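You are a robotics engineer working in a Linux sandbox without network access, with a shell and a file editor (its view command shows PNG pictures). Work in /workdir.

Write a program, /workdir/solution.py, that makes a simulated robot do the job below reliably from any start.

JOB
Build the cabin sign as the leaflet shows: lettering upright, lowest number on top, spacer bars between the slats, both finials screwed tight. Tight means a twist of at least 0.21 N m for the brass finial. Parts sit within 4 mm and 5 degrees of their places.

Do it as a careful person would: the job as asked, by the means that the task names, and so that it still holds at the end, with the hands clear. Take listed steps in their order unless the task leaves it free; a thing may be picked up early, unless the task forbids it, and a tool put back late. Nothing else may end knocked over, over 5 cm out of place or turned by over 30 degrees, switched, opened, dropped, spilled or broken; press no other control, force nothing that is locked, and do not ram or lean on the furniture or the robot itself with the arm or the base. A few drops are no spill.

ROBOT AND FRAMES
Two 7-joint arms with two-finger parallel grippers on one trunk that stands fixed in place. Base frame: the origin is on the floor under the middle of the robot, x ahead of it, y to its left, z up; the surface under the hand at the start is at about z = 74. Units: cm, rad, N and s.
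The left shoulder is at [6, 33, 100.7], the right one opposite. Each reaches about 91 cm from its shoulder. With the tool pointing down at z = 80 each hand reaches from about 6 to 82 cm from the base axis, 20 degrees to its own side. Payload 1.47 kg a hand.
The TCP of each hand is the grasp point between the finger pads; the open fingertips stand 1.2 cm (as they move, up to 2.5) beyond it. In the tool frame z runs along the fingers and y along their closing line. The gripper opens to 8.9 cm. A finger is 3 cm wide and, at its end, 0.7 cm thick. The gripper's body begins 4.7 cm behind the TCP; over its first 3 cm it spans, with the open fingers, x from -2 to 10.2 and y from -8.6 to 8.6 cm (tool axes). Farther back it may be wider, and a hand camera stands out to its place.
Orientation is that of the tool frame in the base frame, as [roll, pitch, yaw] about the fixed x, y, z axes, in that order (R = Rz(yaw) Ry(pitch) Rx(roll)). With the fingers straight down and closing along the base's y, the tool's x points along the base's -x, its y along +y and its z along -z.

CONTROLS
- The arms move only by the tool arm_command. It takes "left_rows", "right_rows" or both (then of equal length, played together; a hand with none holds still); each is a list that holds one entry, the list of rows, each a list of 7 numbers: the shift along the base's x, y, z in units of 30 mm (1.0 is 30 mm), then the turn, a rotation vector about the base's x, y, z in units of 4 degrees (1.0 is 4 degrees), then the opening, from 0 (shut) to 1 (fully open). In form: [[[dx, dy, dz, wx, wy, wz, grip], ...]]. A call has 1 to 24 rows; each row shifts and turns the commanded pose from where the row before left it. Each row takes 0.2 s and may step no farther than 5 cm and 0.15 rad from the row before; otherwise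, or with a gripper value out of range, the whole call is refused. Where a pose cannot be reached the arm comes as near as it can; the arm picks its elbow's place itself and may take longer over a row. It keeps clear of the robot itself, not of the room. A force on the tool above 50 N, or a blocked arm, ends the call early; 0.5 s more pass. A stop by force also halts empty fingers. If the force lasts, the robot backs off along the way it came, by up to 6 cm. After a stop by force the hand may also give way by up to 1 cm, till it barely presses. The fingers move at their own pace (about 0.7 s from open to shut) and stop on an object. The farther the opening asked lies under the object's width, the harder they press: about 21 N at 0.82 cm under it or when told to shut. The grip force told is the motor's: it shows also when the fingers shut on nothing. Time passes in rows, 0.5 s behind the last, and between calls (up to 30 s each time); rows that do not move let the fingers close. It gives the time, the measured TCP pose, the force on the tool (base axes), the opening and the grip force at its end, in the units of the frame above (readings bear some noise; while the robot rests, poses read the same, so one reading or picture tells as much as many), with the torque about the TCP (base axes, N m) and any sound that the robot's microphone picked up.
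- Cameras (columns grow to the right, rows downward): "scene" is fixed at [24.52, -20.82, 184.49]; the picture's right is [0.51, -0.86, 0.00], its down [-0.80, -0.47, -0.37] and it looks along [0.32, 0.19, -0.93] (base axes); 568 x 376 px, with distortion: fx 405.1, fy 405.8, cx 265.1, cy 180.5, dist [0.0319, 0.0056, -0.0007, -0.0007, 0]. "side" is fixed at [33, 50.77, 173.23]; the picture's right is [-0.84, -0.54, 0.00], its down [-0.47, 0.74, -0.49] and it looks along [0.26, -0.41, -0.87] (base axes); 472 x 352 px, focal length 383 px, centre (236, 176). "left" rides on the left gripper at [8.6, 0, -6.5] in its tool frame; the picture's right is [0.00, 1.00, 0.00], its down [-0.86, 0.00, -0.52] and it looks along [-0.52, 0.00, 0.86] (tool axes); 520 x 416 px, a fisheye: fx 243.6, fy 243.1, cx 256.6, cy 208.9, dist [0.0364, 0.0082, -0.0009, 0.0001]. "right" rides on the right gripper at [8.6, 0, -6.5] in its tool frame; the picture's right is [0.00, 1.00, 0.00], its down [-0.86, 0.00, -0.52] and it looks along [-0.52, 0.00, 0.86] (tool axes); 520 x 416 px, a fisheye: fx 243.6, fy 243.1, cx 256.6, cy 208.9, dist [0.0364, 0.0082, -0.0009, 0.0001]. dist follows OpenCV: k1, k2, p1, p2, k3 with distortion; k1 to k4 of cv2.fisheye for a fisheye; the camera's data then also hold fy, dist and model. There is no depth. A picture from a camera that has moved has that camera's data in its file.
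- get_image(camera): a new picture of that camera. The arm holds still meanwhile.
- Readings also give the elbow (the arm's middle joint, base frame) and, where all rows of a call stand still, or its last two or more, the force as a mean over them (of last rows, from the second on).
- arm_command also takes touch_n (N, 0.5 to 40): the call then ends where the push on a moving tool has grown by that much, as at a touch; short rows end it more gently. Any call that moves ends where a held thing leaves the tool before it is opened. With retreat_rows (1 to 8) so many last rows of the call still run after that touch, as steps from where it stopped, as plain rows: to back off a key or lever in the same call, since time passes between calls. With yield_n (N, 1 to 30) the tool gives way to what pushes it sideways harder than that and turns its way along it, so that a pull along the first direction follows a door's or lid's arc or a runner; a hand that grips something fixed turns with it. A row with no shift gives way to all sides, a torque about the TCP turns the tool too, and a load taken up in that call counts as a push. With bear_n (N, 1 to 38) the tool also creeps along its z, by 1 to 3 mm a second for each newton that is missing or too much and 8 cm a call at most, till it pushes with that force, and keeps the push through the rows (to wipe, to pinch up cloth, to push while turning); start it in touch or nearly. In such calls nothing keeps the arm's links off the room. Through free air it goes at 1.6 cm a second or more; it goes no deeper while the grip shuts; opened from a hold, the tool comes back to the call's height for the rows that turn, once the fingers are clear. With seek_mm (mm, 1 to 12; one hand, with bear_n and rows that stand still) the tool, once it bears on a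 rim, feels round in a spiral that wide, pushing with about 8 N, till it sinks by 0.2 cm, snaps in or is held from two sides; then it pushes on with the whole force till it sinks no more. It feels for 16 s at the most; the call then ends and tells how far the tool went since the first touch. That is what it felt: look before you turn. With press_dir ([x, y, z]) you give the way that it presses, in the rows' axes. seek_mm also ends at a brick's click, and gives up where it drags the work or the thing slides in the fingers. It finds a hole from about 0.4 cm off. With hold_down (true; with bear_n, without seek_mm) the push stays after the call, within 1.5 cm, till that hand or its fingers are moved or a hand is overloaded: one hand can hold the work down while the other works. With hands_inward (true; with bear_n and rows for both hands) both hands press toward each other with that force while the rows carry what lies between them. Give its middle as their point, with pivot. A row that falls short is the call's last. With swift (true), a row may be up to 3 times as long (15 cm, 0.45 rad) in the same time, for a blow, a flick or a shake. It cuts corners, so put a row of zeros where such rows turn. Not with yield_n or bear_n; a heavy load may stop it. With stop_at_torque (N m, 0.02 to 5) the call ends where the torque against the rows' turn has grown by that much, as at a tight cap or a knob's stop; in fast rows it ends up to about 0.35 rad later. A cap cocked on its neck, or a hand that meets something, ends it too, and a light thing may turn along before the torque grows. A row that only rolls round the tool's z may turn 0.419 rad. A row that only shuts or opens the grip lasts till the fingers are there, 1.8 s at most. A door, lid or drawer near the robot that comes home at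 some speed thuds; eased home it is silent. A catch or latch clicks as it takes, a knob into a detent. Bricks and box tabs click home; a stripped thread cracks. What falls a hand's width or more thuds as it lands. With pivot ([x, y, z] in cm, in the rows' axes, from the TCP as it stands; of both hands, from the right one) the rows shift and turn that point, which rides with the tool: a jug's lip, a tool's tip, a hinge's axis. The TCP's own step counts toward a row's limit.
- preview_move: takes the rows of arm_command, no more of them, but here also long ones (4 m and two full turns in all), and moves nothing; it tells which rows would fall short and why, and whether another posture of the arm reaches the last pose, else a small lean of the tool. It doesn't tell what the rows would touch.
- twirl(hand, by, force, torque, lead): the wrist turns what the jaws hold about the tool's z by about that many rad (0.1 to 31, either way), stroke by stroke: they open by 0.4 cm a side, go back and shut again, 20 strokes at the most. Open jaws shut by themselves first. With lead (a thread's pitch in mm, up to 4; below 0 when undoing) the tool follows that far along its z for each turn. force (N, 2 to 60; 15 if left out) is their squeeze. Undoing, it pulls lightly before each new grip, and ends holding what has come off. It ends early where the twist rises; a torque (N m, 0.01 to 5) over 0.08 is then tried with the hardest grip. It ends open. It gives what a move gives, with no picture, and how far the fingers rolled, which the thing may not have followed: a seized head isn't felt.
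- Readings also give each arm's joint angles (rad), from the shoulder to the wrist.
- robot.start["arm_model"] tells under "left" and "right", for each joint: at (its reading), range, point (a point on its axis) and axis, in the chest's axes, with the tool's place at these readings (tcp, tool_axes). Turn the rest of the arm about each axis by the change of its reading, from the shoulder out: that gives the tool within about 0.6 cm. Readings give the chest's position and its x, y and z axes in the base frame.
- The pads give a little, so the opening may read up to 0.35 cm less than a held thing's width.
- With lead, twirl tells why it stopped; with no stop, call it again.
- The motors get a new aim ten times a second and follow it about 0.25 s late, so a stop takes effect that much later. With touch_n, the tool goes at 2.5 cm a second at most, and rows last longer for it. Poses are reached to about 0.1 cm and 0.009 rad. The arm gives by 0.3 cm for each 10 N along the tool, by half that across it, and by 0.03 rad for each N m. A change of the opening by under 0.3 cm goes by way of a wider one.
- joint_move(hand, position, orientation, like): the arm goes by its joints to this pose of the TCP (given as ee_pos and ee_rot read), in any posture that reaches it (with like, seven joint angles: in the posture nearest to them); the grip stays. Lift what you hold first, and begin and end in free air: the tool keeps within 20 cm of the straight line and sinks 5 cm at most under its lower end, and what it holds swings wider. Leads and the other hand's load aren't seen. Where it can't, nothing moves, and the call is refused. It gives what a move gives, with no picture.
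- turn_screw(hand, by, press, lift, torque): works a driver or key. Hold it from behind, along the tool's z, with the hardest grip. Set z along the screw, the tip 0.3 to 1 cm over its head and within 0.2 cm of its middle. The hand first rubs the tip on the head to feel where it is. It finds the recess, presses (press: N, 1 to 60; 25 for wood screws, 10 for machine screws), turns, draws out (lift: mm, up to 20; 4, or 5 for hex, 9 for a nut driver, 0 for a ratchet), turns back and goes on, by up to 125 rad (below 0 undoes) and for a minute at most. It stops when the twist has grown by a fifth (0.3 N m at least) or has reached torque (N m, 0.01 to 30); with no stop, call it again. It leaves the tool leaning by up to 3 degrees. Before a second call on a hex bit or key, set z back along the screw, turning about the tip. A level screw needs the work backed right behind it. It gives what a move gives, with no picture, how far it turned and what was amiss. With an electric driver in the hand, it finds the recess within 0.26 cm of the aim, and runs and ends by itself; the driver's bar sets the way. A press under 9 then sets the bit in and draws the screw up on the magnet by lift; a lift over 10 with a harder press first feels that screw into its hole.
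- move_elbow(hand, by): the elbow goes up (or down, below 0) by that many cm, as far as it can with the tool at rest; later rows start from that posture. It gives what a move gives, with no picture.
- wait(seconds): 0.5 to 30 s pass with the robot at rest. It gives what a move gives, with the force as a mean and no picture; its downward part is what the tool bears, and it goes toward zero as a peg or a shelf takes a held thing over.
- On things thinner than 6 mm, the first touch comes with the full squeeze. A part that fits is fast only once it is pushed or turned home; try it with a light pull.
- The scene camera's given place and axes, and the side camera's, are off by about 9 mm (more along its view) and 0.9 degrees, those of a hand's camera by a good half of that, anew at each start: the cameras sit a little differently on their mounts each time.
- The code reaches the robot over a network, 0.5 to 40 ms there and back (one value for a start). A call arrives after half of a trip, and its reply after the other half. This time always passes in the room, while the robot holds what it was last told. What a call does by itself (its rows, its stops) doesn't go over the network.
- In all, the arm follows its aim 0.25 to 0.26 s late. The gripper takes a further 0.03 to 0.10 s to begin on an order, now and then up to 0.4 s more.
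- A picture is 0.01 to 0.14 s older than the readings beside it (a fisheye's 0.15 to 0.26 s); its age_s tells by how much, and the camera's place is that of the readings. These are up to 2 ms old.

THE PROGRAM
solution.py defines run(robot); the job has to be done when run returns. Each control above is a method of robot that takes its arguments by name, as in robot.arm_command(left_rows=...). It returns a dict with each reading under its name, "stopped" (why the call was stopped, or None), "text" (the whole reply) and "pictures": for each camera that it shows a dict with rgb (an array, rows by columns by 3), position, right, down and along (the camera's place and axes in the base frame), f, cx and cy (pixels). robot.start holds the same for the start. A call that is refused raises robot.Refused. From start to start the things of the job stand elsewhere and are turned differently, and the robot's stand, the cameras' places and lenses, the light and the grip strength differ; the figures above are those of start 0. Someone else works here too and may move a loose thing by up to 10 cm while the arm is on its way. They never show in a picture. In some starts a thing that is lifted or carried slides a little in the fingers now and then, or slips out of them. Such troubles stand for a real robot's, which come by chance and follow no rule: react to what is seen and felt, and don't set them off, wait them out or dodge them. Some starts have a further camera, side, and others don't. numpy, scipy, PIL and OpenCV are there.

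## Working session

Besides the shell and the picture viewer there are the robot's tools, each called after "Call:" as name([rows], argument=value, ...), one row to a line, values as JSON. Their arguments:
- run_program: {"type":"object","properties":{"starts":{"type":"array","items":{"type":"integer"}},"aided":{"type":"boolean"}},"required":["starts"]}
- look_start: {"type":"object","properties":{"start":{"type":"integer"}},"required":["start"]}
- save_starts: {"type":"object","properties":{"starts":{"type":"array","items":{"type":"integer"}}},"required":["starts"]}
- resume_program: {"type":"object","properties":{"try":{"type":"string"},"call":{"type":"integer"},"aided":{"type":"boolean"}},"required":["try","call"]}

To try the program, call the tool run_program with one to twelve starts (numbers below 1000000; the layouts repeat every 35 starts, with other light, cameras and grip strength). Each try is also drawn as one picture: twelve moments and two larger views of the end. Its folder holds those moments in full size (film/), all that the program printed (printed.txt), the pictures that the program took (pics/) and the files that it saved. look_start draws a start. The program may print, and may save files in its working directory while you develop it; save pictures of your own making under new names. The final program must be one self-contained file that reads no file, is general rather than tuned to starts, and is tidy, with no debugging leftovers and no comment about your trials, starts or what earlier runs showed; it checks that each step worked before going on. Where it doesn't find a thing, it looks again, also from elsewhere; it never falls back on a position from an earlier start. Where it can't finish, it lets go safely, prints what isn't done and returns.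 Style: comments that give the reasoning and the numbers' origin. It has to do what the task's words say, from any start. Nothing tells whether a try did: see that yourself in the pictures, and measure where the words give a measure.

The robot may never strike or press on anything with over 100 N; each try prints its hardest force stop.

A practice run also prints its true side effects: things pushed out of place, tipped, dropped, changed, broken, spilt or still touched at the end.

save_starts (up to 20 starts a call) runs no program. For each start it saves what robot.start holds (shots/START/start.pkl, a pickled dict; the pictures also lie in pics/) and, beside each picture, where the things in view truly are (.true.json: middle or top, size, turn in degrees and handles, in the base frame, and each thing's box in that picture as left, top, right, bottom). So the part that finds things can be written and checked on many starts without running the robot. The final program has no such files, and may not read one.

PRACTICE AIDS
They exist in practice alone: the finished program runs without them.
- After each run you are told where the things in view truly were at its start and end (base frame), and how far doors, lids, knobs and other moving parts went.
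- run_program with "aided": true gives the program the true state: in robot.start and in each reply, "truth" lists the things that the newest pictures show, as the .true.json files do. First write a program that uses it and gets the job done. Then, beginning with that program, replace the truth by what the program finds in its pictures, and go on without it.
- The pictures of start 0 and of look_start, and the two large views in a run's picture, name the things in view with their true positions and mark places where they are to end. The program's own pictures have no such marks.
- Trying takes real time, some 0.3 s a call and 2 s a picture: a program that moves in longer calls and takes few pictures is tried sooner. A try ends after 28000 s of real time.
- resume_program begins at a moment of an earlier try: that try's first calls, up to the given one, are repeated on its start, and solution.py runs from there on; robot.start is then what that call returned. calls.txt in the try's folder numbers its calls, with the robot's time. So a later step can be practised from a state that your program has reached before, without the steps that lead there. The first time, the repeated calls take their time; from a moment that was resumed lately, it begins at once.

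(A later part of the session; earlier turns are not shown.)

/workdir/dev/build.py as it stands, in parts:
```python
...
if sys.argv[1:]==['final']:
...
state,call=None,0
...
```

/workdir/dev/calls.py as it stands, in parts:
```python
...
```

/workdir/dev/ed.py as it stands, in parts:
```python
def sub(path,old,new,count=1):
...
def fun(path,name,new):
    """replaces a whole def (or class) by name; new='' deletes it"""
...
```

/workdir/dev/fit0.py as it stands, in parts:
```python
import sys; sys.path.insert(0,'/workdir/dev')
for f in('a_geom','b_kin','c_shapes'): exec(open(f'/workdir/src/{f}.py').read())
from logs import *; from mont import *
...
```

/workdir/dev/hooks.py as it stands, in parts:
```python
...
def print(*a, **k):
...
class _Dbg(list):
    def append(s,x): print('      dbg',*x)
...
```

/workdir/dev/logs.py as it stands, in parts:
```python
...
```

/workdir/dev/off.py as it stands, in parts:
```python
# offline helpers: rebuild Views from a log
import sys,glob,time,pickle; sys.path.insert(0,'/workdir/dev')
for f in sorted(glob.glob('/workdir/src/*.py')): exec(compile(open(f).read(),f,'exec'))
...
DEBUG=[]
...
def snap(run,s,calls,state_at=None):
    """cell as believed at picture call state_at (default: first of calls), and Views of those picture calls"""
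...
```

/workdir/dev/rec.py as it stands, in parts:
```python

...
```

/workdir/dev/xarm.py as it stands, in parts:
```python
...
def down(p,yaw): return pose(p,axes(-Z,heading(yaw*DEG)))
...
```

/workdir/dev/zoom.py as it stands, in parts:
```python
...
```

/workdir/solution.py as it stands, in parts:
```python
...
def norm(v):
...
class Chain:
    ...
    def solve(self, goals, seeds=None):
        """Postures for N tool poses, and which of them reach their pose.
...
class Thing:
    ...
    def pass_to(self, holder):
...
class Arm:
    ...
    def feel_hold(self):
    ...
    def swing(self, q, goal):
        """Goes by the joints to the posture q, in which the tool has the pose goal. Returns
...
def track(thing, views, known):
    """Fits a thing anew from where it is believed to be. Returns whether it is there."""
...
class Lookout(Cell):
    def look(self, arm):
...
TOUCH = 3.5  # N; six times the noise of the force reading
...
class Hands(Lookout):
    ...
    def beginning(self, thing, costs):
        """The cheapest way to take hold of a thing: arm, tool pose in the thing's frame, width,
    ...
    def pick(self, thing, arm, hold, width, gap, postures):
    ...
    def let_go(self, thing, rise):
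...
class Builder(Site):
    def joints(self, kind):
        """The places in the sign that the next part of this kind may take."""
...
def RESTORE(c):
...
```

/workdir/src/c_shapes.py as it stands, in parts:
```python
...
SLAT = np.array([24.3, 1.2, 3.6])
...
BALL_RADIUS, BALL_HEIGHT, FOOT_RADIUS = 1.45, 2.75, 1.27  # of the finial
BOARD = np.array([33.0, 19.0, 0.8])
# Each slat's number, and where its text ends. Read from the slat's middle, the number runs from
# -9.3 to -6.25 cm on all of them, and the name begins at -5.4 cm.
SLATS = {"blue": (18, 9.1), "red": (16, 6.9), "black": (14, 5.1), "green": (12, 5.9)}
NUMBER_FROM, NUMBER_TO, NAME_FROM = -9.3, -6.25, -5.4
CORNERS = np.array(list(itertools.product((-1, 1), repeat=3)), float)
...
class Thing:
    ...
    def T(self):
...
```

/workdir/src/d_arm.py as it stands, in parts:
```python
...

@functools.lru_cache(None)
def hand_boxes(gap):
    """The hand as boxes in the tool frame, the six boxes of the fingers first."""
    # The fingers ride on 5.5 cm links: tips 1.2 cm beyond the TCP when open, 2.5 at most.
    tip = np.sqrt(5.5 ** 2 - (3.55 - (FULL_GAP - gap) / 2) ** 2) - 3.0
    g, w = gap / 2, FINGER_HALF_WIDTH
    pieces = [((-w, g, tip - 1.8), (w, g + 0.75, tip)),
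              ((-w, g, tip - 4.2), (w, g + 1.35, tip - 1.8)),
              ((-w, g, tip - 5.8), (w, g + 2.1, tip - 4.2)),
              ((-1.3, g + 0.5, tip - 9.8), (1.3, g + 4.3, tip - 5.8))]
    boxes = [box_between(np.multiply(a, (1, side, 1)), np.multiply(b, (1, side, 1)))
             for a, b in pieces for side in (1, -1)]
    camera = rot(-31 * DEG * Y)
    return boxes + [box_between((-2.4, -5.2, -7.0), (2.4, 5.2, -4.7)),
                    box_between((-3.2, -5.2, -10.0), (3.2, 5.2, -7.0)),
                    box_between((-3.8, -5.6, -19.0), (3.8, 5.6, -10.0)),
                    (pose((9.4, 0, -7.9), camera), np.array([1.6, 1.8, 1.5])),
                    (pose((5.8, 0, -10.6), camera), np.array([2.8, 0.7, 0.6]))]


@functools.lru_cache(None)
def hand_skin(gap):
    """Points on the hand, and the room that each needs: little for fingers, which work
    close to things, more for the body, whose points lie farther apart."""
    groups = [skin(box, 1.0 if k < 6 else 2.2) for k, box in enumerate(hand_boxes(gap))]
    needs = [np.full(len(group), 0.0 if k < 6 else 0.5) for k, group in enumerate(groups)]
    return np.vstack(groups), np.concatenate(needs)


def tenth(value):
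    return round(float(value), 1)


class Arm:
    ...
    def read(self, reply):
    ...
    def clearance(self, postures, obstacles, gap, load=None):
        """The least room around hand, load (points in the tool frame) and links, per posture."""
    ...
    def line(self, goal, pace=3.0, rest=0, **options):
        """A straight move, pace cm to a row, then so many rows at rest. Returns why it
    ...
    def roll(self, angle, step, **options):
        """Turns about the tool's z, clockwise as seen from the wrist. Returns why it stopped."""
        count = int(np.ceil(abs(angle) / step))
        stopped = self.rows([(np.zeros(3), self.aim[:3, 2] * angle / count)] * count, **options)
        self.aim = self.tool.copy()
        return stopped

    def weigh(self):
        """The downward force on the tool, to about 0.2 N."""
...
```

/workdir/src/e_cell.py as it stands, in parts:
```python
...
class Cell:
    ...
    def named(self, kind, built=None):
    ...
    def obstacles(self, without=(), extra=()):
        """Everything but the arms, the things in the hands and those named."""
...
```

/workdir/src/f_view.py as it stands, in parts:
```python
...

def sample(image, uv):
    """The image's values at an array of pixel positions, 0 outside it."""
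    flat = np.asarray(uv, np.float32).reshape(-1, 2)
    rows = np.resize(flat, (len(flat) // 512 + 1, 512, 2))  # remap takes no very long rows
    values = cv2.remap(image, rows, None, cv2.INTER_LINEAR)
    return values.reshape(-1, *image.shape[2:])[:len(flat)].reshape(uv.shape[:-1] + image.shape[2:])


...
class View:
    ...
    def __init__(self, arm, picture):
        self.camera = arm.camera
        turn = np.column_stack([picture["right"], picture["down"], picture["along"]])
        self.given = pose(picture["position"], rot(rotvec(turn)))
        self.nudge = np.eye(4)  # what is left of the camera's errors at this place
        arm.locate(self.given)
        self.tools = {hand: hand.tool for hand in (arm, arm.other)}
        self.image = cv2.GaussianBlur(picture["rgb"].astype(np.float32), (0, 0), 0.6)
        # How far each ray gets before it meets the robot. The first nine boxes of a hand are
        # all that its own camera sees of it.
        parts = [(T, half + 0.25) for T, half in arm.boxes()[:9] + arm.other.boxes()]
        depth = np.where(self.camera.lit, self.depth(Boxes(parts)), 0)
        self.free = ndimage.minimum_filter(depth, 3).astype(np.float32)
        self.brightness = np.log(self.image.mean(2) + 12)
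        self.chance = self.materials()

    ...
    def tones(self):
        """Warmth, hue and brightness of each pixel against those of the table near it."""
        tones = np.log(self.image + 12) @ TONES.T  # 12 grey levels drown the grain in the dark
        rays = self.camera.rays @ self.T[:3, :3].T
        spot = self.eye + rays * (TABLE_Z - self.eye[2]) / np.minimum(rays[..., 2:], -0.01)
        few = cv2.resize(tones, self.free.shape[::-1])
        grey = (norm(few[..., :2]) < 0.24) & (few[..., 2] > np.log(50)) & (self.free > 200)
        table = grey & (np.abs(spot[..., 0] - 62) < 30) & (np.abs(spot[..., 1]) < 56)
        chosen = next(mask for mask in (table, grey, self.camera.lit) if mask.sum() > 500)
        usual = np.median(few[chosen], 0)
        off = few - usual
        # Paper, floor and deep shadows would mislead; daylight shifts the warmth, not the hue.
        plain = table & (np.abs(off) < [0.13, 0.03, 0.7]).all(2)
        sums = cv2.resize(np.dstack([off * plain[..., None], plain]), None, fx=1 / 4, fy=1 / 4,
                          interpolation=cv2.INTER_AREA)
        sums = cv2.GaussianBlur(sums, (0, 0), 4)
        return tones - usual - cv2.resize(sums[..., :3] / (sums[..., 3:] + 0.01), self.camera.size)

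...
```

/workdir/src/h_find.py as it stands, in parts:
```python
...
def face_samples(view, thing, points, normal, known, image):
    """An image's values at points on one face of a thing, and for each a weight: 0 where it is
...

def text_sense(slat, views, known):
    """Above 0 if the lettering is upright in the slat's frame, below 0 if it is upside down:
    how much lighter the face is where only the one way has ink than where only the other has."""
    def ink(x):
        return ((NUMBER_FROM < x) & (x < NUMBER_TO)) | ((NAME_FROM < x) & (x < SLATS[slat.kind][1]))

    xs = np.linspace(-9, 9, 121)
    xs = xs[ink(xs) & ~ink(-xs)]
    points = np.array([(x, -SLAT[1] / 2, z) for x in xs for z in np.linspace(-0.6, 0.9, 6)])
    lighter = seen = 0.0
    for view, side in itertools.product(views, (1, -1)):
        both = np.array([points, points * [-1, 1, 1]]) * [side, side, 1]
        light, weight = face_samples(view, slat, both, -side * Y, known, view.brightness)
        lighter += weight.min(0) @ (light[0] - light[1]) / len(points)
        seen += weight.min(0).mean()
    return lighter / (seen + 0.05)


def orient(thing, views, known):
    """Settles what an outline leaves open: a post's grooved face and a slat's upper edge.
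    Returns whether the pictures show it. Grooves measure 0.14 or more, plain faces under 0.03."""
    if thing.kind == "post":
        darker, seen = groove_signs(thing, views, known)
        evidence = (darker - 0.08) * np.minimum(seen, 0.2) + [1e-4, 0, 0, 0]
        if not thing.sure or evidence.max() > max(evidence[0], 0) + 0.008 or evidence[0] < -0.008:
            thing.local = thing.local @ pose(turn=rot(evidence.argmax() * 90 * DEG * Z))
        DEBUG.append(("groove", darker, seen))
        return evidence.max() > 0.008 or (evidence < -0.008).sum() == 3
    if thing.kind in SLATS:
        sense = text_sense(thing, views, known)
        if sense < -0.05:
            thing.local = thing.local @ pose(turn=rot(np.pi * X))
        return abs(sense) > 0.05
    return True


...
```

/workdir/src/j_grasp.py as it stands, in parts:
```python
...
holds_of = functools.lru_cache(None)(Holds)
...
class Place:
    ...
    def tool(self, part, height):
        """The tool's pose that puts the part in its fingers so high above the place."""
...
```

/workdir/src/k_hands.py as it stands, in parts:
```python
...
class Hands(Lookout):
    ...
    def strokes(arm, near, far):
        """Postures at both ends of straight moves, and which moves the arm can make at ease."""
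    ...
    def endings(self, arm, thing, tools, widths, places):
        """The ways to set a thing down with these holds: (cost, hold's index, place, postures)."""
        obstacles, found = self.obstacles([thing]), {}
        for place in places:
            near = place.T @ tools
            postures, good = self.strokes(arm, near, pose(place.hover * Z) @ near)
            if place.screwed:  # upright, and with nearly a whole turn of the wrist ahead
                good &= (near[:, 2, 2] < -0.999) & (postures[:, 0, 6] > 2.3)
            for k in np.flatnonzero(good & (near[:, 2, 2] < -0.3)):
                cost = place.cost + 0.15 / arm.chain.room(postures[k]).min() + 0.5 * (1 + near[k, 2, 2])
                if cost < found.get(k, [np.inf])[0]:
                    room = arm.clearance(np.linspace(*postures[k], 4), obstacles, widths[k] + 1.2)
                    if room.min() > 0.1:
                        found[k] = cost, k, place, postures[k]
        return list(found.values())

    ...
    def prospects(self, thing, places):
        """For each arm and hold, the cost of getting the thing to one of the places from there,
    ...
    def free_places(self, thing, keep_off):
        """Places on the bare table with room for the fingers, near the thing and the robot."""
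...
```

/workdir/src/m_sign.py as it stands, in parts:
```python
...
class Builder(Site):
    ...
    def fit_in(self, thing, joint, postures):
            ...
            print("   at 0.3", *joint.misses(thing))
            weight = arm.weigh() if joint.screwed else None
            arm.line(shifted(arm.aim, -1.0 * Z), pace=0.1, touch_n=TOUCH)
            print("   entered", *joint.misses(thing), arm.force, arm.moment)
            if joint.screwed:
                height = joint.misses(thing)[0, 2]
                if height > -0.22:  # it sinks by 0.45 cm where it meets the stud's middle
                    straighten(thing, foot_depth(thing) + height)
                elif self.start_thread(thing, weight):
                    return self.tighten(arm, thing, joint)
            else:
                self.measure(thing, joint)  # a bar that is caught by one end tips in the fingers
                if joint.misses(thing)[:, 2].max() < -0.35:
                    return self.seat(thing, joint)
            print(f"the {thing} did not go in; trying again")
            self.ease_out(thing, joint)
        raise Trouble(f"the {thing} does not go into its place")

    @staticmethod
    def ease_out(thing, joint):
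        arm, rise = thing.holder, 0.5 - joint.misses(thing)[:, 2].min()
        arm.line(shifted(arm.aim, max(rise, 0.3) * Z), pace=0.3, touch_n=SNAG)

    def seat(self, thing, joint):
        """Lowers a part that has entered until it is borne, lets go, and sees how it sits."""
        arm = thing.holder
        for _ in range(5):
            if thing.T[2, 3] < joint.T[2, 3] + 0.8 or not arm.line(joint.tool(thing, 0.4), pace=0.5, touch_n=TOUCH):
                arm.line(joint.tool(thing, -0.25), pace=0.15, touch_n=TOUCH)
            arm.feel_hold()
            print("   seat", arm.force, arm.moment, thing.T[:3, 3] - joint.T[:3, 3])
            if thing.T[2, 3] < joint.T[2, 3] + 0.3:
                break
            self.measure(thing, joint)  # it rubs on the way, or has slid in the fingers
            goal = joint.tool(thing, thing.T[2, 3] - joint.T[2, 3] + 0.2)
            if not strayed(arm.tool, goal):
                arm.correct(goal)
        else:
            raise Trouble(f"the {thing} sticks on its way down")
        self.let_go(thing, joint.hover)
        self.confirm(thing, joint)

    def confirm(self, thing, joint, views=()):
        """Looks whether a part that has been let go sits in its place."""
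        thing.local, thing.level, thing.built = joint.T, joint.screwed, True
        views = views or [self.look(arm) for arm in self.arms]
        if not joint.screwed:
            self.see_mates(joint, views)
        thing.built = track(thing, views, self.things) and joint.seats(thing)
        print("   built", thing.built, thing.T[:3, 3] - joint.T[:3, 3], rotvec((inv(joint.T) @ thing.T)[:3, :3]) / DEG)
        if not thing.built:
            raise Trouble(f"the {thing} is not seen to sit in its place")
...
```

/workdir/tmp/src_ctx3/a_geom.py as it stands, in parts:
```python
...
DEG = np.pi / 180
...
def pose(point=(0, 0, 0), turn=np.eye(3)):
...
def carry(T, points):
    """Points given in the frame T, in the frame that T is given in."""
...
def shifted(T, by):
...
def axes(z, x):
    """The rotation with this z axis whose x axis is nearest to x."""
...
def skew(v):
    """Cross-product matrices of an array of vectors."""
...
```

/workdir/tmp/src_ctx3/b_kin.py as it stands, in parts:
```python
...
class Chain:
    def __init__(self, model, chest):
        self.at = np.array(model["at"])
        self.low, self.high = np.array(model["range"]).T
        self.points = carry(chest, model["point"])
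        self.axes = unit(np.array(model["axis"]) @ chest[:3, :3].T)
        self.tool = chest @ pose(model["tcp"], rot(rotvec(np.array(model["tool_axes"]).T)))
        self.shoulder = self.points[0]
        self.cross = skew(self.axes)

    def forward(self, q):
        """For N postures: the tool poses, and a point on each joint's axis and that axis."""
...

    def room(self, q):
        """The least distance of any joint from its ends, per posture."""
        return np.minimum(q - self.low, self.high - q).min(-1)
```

```bash
cd /workdir && export OMP_NUM_THREADS=1; cat > tmp/e.py <<'E'
import sys; sys.path.insert(0,'/workdir/dev')
from ed import *
sub('c_shapes','''# Each slat's number, and where its text ends. Read from the slat's middle, the number runs from
# -9.3 to -6.25 cm on all of them, and the name begins at -5.4 cm.
SLATS = {"blue": (18, 9.1), "red": (16, 6.9), "black": (14, 5.1), "green": (12, 5.9)}
''','''# Each slat's number and name, and where the name ends. Read from the slat's middle, the number
# runs from -9.3 to -6.25 cm on all of them, and the name begins at -5.4 cm.
SLATS = {"blue": ("18", "WILLOW", 9.1), "red": ("16", "ROWAN", 6.9),
         "black": ("14", "BIRCH", 5.1), "green": ("12", "ALDER", 5.9)}
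''')
fun('h_find','text_sense','''@functools.lru_cache(None)
def lettering(kind):
    """About how the middle 22 by 3 cm of a slat's face look, at 10 pixels to the cm."""
    face = np.zeros((31, 221), np.float32)
    number, name, name_to = SLATS[kind]
    for word, *ends in ((number, NUMBER_FROM, NUMBER_TO), (name, NAME_FROM, name_to)):
        ink = np.zeros((100, 500), np.uint8)
        cv2.putText(ink, word, (10, 80), cv2.FONT_HERSHEY_TRIPLEX, 2, 255, 4)
        x, y, width, height = cv2.boundingRect(ink)
        left, right = (round(110 + 10 * end) for end in ends)
        face[3:26, left:right] = cv2.resize(ink[y:y + height, x:x + width], (right - left, 23),
                                            interpolation=cv2.INTER_AREA)
    return blur(face, 1.5) - blur(face, 12)


def text_sense(slat, views, known):
    """How much better a slat's faces correlate with its lettering upright than upside down.
    That is 0.2 to 0.5 the one way or the other wherever enough of a face shows."""
    z, x = np.mgrid[1.5:-1.5:31j, -11:11:221j]
    points, text = np.dstack([x, np.full_like(x, -SLAT[1] / 2), z]), lettering(slat.kind)
    better = seen = 0.0
    for view, side in itertools.product(views, (1, -1)):
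        light, weight = face_samples(view, slat, points * [side, side, 1], -side * Y, known, view.brightness)
        if (weight[5:25] > 0).mean() > 0.4:
            light = np.clip(light - blur(light * weight, 12) / (blur(weight, 12) + 1e-6), -1, 1)
            upright, upturned = (cv2.matchTemplate(np.float32(light * weight), way[3:-3, 6:-6], cv2.TM_CCORR).max()
                                 for way in (text, np.flip(text)))
            scale = np.sqrt((light ** 2 * weight).sum() * (text ** 2 * weight).sum()) + 1e-6
            better += weight.mean() * (upright - upturned) / scale
            seen += weight.mean()
    return better / (seen + 0.03)
''')
sub('h_find','''        if sense < -0.05:''','''        DEBUG.append(("text", sense))
        if sense < (-0.25 if thing.sure else -0.12):''')
sub('h_find','return abs(sense) > 0.05','return abs(sense) > 0.12')
sub('f_view','''def sample(image, uv):''','''def blur(image, pixels):
    return cv2.GaussianBlur(image, (0, 0), pixels)


def sample(image, uv):''')
sub('f_view','cv2.GaussianBlur(picture["rgb"].astype(np.float32), (0, 0), 0.6)','blur(picture["rgb"].astype(np.float32), 0.6)')
sub('f_view','cv2.GaussianBlur(sums, (0, 0), 4)','blur(sums, 4)')
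sub('b_kin','''        self.cross = skew(self.axes)
''','''        self.cross = skew(self.axes)
        self.hand = np.sign(self.axes[6] @ self.tool[:3, 2])  # the two wrists count oppositely
''')
sub('b_kin','''    def room(self, q):''','''    def turn_left(self, q):
        """How far the wrist can still turn clockwise, per posture."""
        return (self.high[6] - self.low[6]) / 2 - self.hand * (q[..., 6] - (self.high[6] + self.low[6]) / 2)

    def room(self, q):''')
sub('b_kin','turn_left','turn_ahead')
sub('k_hands','(postures[:, 0, 6] > 2.3)','(arm.chain.turn_ahead(postures[:, 0]) > 5.35)')
fun('m_sign','start_thread','''    @staticmethod
    def start_thread(finial, weight):
        """Turns a finial that sits on its stud as far as the wrist goes, with a light push.
        The thread has taken if a short lift then raises the post too, which weighs over 1 N.
        Until then the fingers must not open."""
        def roll_to(ahead, **options):
            foot = carry(finial.T, -BALL_HEIGHT * Z) - arm.tool[:3, 3]
            return arm.roll(arm.chain.turn_ahead(arm.q) - ahead, 0.3, pivot=foot.tolist(), **options)

        def holds_fast():
            arm.line(shifted(arm.aim, 0.4 * Z), pace=0.1)
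            taken = arm.weigh() > weight + 0.8
            print("   pull", weight, arm.force)
            arm.line(shifted(arm.aim, -0.3 * Z), pace=0.1)
            return taken

        arm = finial.holder
        start = arm.chain.turn_ahead(arm.q)
        arm.line(arm.aim, rest=2, bear_n=4)
        cocked = roll_to(0.3, bear_n=4, stop_at_torque=0.15)
        if not cocked and holds_fast():
            return True
        print("   no thread", cocked)
        roll_to(start, bear_n=1.5)
        return holds_fast()
''')
sub('d_arm','count = int(np.ceil(abs(angle) / step))','count = int(abs(angle) / step + 0.999) or 1')
E
python tmp/e.py; cat > tmp/t.py <<'E'
exec(open('/workdir/dev/off.py').read())
c,v=snap(19,51,[554]); H=holds_of('finial'); print(len(H.T))
for f in c.named('finial'):
    print(f.T[:3,3],f.T[:3,2],f.level)
    P=c.free_places(f,()); costs=c.prospects(f,P); near=f.T@H.T; lean=np.round(np.arccos(-H.T[:,2,2])/DEG)
    for arm in c.arms:
        ok=np.isfinite(costs[arm]); print(arm.side,collections.Counter(lean[ok].tolist()),'down',(ok&(near[:,2,2]<-.4)).sum())
        k=np.flatnonzero(near[:,2,2]<-.4); q,good=c.strokes(arm,near[k],pose(7*Z)@near[k])
        print([(int(i),bool(ok[i]),round(near[i,2,2],2),arm.clearance(p,c.obstacles([f]),4).min().round(2)) for i,p in zip(k[good],q[good])])
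E
python tmp/t.py | sed 's/np.float64//g'; python dev/zoom.py w=40 19:51:548,551,554:560@68,0.8,75.4 19:51:509,512,515:520@70,40.2,76.2
```

```text
336
[69.95 40.24 76.27] [0.73 0.68 0.1 ] False
left Counter({45.0: 96, 60.0: 88, 0.0: 48, 15.0: 48, 30.0: 48}) down 82
[(290, True, (-0.5), (-3.54)), (291, True, (-0.5), (-1.41)), (292, True, (-0.5), (-2.45)), (293, True, (-0.5), (-1.2)), (304, True, (-0.68), (-3.34)), (306, True, (-0.68), (-2.24)), (318, True, (-0.81), (-3.81)), (320, True, (-0.81), (-2.74)), (332, True, (-0.89), (-4.39)), (333, True, (-0.89), (-0.39)), (334, True, (-0.89), (-3.37)), (335, True, (-0.89), (-0.31))]
right Counter({45.0: 96, 60.0: 84, 0.0: 48, 15.0: 48, 30.0: 48}) down 80
[]
[67.96  0.82 75.37] [ 0.32 -0.95  0.05] False
left Counter({45.0: 96, 60.0: 90, 0.0: 48, 15.0: 48, 30.0: 48}) down 77
[(52, True, (-0.66), (-2.21)), (54, True, (-0.66), (-2.24)), (66, True, (-0.49), (-2.46)), (67, True, (-0.49), (-2.46)), (68, True, (-0.49), (-2.29)), (69, True, (-0.49), (-2.29))]
right Counter({45.0: 96, 60.0: 90, 0.0: 48, 15.0: 48, 30.0: 48}) down 77
[(4, True, (-0.54), (-3.39)), (5, True, (-0.54), (-1.41)), (6, True, (-0.74), (-1.55)), (7, True, (-0.74), (-1.55)), (8, True, (-0.74), (-1.41)), (9, True, (-0.74), (-1.41)), (10, True, (-0.89), (-1.51)), (11, True, (-0.89), (-1.51)), (12, True, (-0.89), (-1.26)), (13, True, (-0.89), (-1.26)), (18, True, (-0.53), (-3.43)), (19, True, (-0.53), (-1.76)), (20, True, (-0.72), (-1.7)), (21, True, (-0.72), (-1.7)), (22, True, (-0.72), (-1.72)), (23, True, (-0.72), (-1.72)), (24, True, (-0.87), (-1.73)), (25, False, (-0.87), (-1.73)), (26, True, (-0.87), (-2.18)), (27, True, (-0.87), (-2.18)), (32, True, (-0.49), (-3.2)), (33, True, (-0.49), (-2.13)), (34, True, (-0.66), (-1.97)), (35, True, (-0.66), (-1.97)), (36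, True, (-0.66), (-2.03)), (37, True, (-0.66), (-2.03)), (38, True, (-0.79), (-2.1)), (39, True, (-0.79), (-2.1)), (40, True, (-0.79), (-2.02)), (41, True, (-0.79), (-2.02)), (46, True, (-0.41), (-3.48)), (48, True, (-0.56), (-2.0)), (50, True, (-0.56), (-2.21)), (52, True, (-0.66), (-2.21)), (54, True, (-0.66), (-2.24)), (62, True, (-0.41), (-3.05)), (63, True, (-0.41), (-3.05)), (64, True, (-0.41), (-2.64)), (65, True, (-0.41), (-2.64)), (66, True, (-0.49), (-2.46)), (67, True, (-0.49), (-2.46)), (68, True, (-0.49), (-2.29)), (69, True, (-0.49), (-2.29))]
```

View /workdir/tmp/a.png

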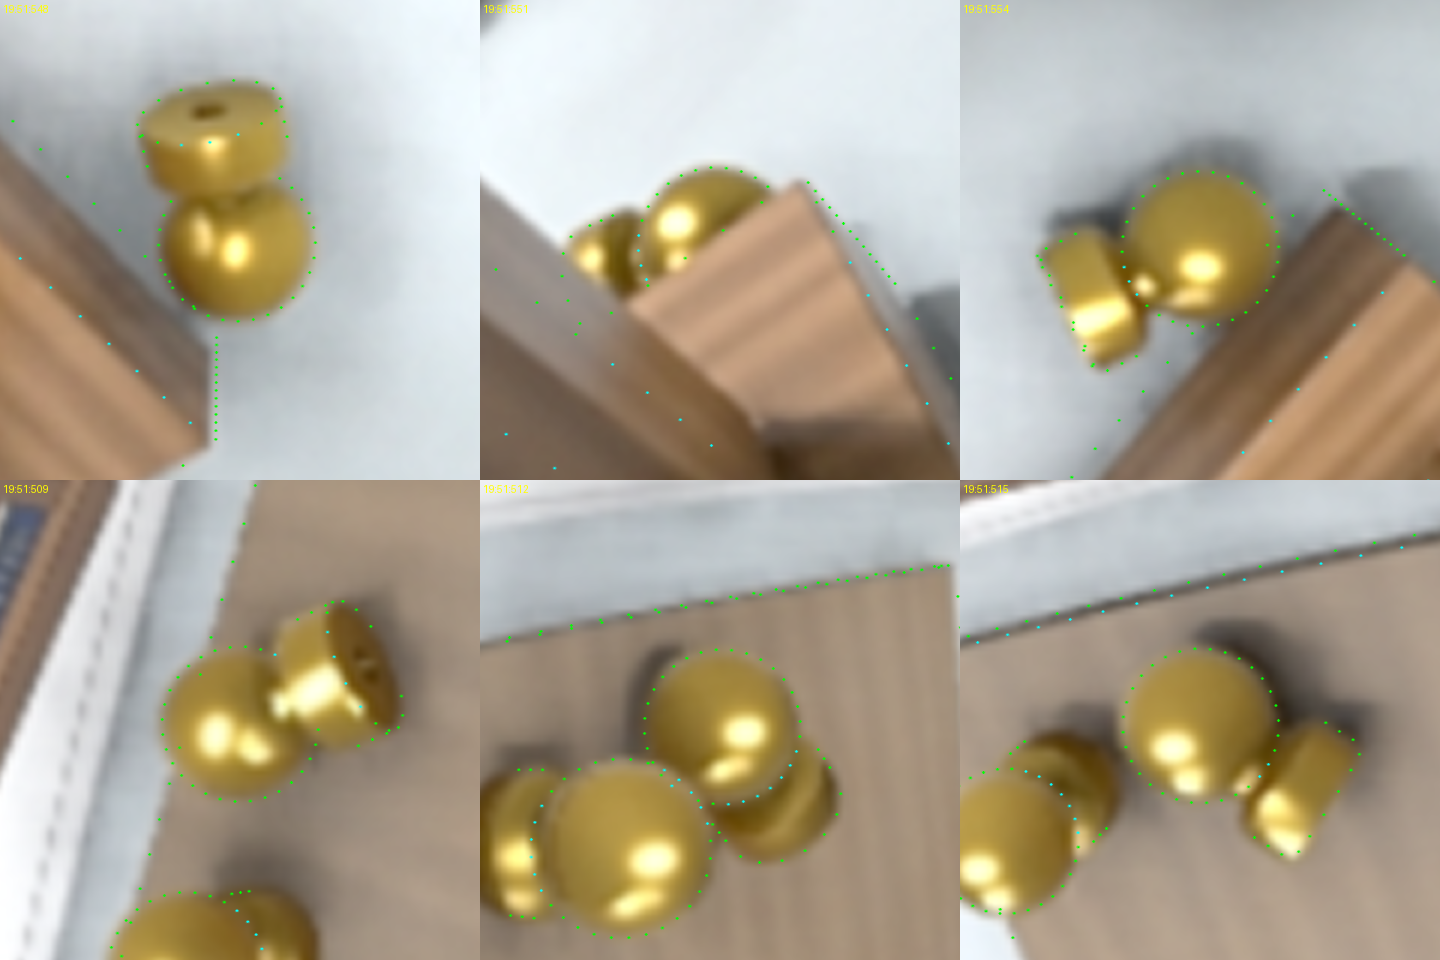

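```bash
cd /workdir && export OMP_NUM_THREADS=1; python dev/calls.py 19 51 489 492 ee_pos finger_gap grasp_force moment| cut -c1-150; python dev/calls.py 19 51 521 525 ee_pos finger_gap grasp_force | cut -c1-120; python dev/calls.py 19 71 418 430 ee_pos finger_gap grasp_force | grep -v get_i | cut -c1-120;  python dev/calls.py 19 42 540 550 ee_pos finger_gap grasp_force | grep -v get_i | cut -c1-120; python dev/build.py 19 51 481; cat >> solution.py <<'E'
def _run(r):
    c=Builder(r); RESTORE(c)
    for f in sorted(c.named('finial'),key=lambda p:norm(p.T[:2,3])):
        T0=f.T; costs=c.prospects(f,c.joints('finial')); plan=c.beginning(f,costs); c.pick(f,*plan); arm=f.holder; home=arm.aim.copy(); q0=arm.q.copy()
        try:
            for k in range(3):
                v=c.look(arm); track(f,[v],c.things); print('rest',arm.gap,f.local[:3,3],arm.weigh()); arm.feel_hold()
            for k in range(3):
                g=shifted(home,(-10,-6,8)); arm.swing(arm.chain.solve(g,arm.q)[0][0],g); arm.swing(q0,home)
                v=c.look(arm); track(f,[v],c.things); print('swung',arm.gap,f.local[:3,3])
            arm.line(shifted(home,-6.9*Z),pace=.5,touch_n=TOUCH); c.let_go(f,7)
        except Trouble as e:
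            print(str(e)); f.pass_to(None); f.local=T0
E
```

```text
489 arm_com l [67.47, 38.76, 78.64] 4.7 0.0 [0.05, 0.0, -0.02]  
490 arm_com l [67.46, 38.76, 78.64] 2.79 25.8 [-0.01, 0.01, -0.02]  
491 arm_com l [67.63, 38.81, 85.78] 2.79 25.9 [-0.02, 0.0, 0.02]  
492 joint_m l [64.31, 30.11, 95.83] 0.03 20.7 [0.13, -0.01, -0.03] stopped (left hand): the held thing left the tool; the commanded pose  
521 arm_com l [68.76, 44.58, 78.58] 4.62 0.1  
522 arm_com l [68.77, 44.58, 78.58] 2.85 25.7  
523 arm_com l [68.7, 44.57, 85.54] 2.85 25.9  
524 joint_m l [59.31, 25.41, 104.45] 2.85 26.5  
525 joint_m l [53.67, 20.14, 105.15] 0.01 21.4 stopped (left hand): the held thing left the tool; the commanded pose  th
420 arm_com l [62.93, 29.18, 85.55] 4.69 0.1  
421 arm_com l [62.92, 29.14, 85.58] 4.69 0.0  
422 arm_com l [62.92, 29.11, 78.66] 4.69 0.0  
423 arm_com l [62.93, 29.11, 78.66] 2.84 26.6  
424 arm_com l [62.93, 29.23, 85.66] 2.84 26.6  
425 joint_m l [65.04, 14.13, 101.62] 2.84 26.8  
426 joint_m l [59.98, -0.2, 104.06] 2.84 27.2  
427 joint_m r [51.63, -21.88, 96.35] 8.89 0.0  
428 joint_m r [49.19, -8.89, 99.53] 8.89 0.1  
542 arm_com l [75.14, 34.93, 85.57] 4.69 0.1  
543 arm_com l [75.25, 34.78, 85.6] 4.69 0.1  
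544 arm_com l [75.21, 34.8, 78.55] 4.69 0.0  
545 arm_com l [75.22, 34.81, 78.58] 2.85 28.1  
546 arm_com l [75.21, 34.69, 85.72] 2.85 28.0  
547 joint_m l [69.01, 22.92, 102.95] 2.85 28.4  
548 joint_m l [58.75, 14.16, 103.9] 2.85 28.2  
549 joint_m r [52.7, -10.56, 123.21] 5.43 0.1  
550 joint_m r [48.03, 5.36, 99.56] 5.43 0.0  
[('post', 47), ('post', 138), ('blue', 181), ('spacer', 215), ('red', 258), ('spacer', 292), ('black', 335), ('spacer', 368), ('green', 401), ('rail', 434), ('finial', 481), ('finial', 506), ('finial', 540), ('finial', 567), ('finial', 594), ('finial', 621), ('finial', 648), ('finial', 675), ('finial', 702), ('finial', 729), ('finial', 756), ('finial', 783)]
resume at call 481 finial
```

Call:
resume_program(try="019_start51", call=481)

```text
start 51: the program ran to its end; ended at 816 s after 19 calls; force stops 0; side effects: none; picture: runs/020_start51/film.png
truly, at the start (base frame, cm): sign plinth middle [64.6, 5.6, 75.8], turned 179.0 degrees; grooved post middle [52.7, -40.5, 75.7], turned -126.0 degrees; grooved post middle [53.1, -43.2, 79.1], turned -126.0 degrees; blue name slat middle [52.3, -25.0, 76.6], turned -180.0 degrees; spacer bar middle [52.3, 45.5, 76.2], turned -180.0 degrees; red name slat middle [52.3, -15.8, 76.6], turned -180.0 degrees; spacer bar middle [52.3, 41.9, 76.2], turned -180.0 degrees; black name slat middle [52.3, -29.6, 76.6], turned -180.0 degrees; spacer bar middle [52.3, 38.3, 76.2], turned -180.0 degrees; green name slat middle [52.3, -20.4, 76.6], turned -180.0 degrees; top rail middle [51.9, 22.8, 75.1], turned -22.0 degrees; brass finial middle [68.8, 44.5, 76.9], turned 90.0 degrees; brass finial middle [67.5, 38.7, 76.9], turned 101.0 degrees; spacer board middle [55.8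, 38.3, 74.8], turned -90.0 degrees; slat board middle [55.8, -22.7, 75.5], turned -90.0 degrees; cabin sign leaflet middle [84.0, 35.9, 87.3], turned -89.0 degrees
truly, at the end (base frame, cm): sign plinth middle [52.0, 5.3, 75.8], turned 136.0 degrees; grooved post middle [61.4, -3.7, 86.7], turned 137.0 degrees; grooved post middle [42.6, 14.3, 86.7], turned -44.0 degrees; blue name slat middle [52.0, 5.3, 79.4], turned 136.0 degrees; spacer bar middle [52.0, 5.3, 91.4], turned 136.0 degrees; red name slat middle [52.0, 5.3, 84.2], turned 136.0 degrees; spacer bar middle [51.9, 5.4, 86.6], turned 137.0 degrees; black name slat middle [52.0, 5.2, 89.0], turned 136.0 degrees; spacer bar middle [52.0, 5.4, 81.8], turned 136.0 degrees; green name slat middle [51.9, 5.4, 93.8], turned 136.0 degrees; top rail middle [51.8, 5.3, 96.4], turned -44.0 degrees; brass finial middle [68.8, 44.5, 76.9], turned 90.0 degrees; brass finial middle [52.5, 35.2, 76.2], turned 88.0 degrees; spacer board middle [55.8, 38.3, 74.8], turned -90.0 degrees; cabin sign leaflet middle [84.0, 35.9, 87.3], turned -89.0 degrees; slat board middle [55.8, -22.7, 75.5], turned -90.0 degrees
[494] rest 2.86 [-0.07 -0.01  1.09] 0.8
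[496] rest 2.86 [-0.04 -0.01  1.05] 0.84
[498] rest 2.86 [-0.03 -0.    1.03] 0.89
[499] the finial has slipped out of the fingers
[500] CRASH Trouble('stopped (left hand): the held thing left the tool; the commanded pose is now the measured one')
[500] end; cpu 7 s, wall 558 s
```

```bash
cd /workdir && ls && ls src dev && wc -l src/*.py && cat dev/build.py dev/hooks.py
```

```text
dev
pics
runs
shots
solution.py
src
start0
tmp
dev:
ba.py
base.py
build.py
calls.py
colours.py
det.py
dims.py
ed.py
fake.py
fit0.py
gmm.py
hooks.py
label.py
logs.py
mont.py
o.sh
off.py
rec.py
relabel.py
rerun.py
see.py
show.py
surv.py
text.py
truth.py
xarm.py
zoom.py

src:
a_geom.py
b_kin.py
c_shapes.py
d_arm.py
e_cell.py
f_view.py
g_fit.py
h_find.py
i_look.py
j_grasp.py
k_hands.py
l_site.py
m_sign.py
    93 src/a_geom.py
    73 src/b_kin.py
   244 src/c_shapes.py
   221 src/d_arm.py
   168 src/e_cell.py
   159 src/f_view.py
   150 src/g_fit.py
   318 src/h_find.py
   202 src/i_look.py
   140 src/j_grasp.py
   276 src/k_hands.py
   151 src/l_site.py
   345 src/m_sign.py
  2540 total
# usage: build.py [final | RUN START CHECKPOINT_CALL]
import sys,glob,re,pickle,base64,zlib; sys.path.insert(0,'/workdir/dev')
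src=''.join(open(f).read().rstrip('\n')+'\n' if i==0 else '\n\n'+open(f).read().strip('\n')+'\n' for i,f in enumerate(sorted(glob.glob('/workdir/src/*.py'))))
if sys.argv[1:]==['final']:
    src=''.join(l for l in src.splitlines(True) if not re.match(r'\s*(DEBUG\.append|CHECKPOINT|RESTORE|print\(f?" )',l))
    open('/workdir/solution.py','w').write(src); sys.exit()
state,call=None,0
if len(sys.argv)>1:
    from logs import load
    cks=[d for n,kw,d,t in load(sys.argv[1],sys.argv[2]) if n=='note' and kw['tag']=='ck']
    print([(t,n) for t,n,_ in cks])
    tag,call,state=[c for c in cks if len(sys.argv)<4 or c[1]<=int(sys.argv[3])][-1]; print('resume at call',call,tag)
blob=base64.b64encode(zlib.compress(pickle.dumps(state))).decode()
open('/workdir/solution.py','w').write(src+open('/workdir/dev/rec.py').read()+open('/workdir/dev/hooks.py').read()+f'_STATE=_pickle.loads(_zl.decompress(_b64.b64decode("{blob}"))); _CALL0={call}\n')
compile(open('/workdir/solution.py').read(),'solution.py','exec')

# ---- DEV ONLY: hooks ----
import builtins as _b, traceback as _tb, base64 as _b64, zlib as _zl
np.set_printoptions(precision=2, suppress=True, linewidth=200)
_REC=[None]; _OUT=[None]; _T0=_time.time()
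def print(*a, **k):
    n=_REC[0].n if _REC[0] else 0
    _b.print(f'[{n} {_time.time()-_T0:.0f}s]',*a,file=_OUT[0],flush=True)
    if a and isinstance(a[0],str) and not a[0].startswith(' ') and _OUT[0]: _b.print(f'[{n}]',*[str(x)[:150] for x in a])
class _Dbg(list):
    def append(s,x): print('      dbg',*x)
DEBUG=_Dbg()
def CHECKPOINT(c,tag):
    st=dict(things=[(t.kind,t.local.tolist(),t.holder and t.holder.side,t.level,bool(t.sure),t.built) for t in c.things],
            arms=[(a.bias.tolist(),a.aim.tolist(),a.grip,(a.camera.fix.tolist(),a.camera.offset.tolist(),[x.tolist() for x in a.sightings]),{k:v for k,v in _START[0]['pictures'][a.side].items() if k in('f','fy','cx','cy','dist')},a.camera.size,a.tool.tolist()) for a in c.arms],
            start={k:_START[0][k] for k in('arm_model','chest position','chest axes')})
    print('  == checkpoint',tag)
    if _REC[0]: _REC[0].note('ck',(tag,_REC[0].n,st))
_START=[None]
def RESTORE(c):
    if not _STATE: return
    for a,(b,aim,g,fix,_,_,tool) in zip(c.arms,_STATE['arms']):
        a.bias=np.array(b); a.aim=np.array(aim); a.grip=g; a.camera.fix,a.camera.offset=np.array(fix[:2]); a.sightings=list(np.array(fix[2])); a.tool=np.array(tool)
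    for kind,T,h,level,sure,built in _STATE['things']:
        t=Thing(kind,np.array(T)); t.level,t.sure,t.built=level,sure,built
        if h: t.holder=getattr(c,h); t.holder.held=t
        c.things.append(t)
    c.furnish(c.named('slat board')[0].T,c.named('spacer board')[0].T); c.unseen=[]
_run=run
def run(robot):
    _OUT[0]=open('out.txt','w')
    if _STATE:
        robot.start.update(_STATE['start'])
        robot.start['pictures']={s:dict(a[4],rgb=np.zeros((*a[5][::-1],3),np.uint8)) for s,a in zip(('left','right'),_STATE['arms'])}
    _START[0]=robot.start
    r=_REC[0]=Recorder(robot); r.n=_CALL0; r.note('state',(_STATE,_CALL0))
    try: _run(r)
    except Exception as e: print(' '+_tb.format_exc()[-2500:]); print('CRASH',repr(e))
    print('end; cpu %.0f s, wall %.0f s'%(_time.process_time(),_time.time()-_T0))
_look=Lookout.look
def _look2(c,arm):
    v=_look(c,arm)
    if _REC[0]: _REC[0].note('look',(_REC[0].n,[(t.kind,t.local.tolist(),t.holder and t.holder.side,t.level,bool(t.sure),t.built) for t in c.things],[(a.camera.fix,a.camera.offset,np.array(a.sightings[:14])) for a in c.arms],[a.bias.tolist() for a in c.arms]))
    return v
Lookout.look=_look2
```

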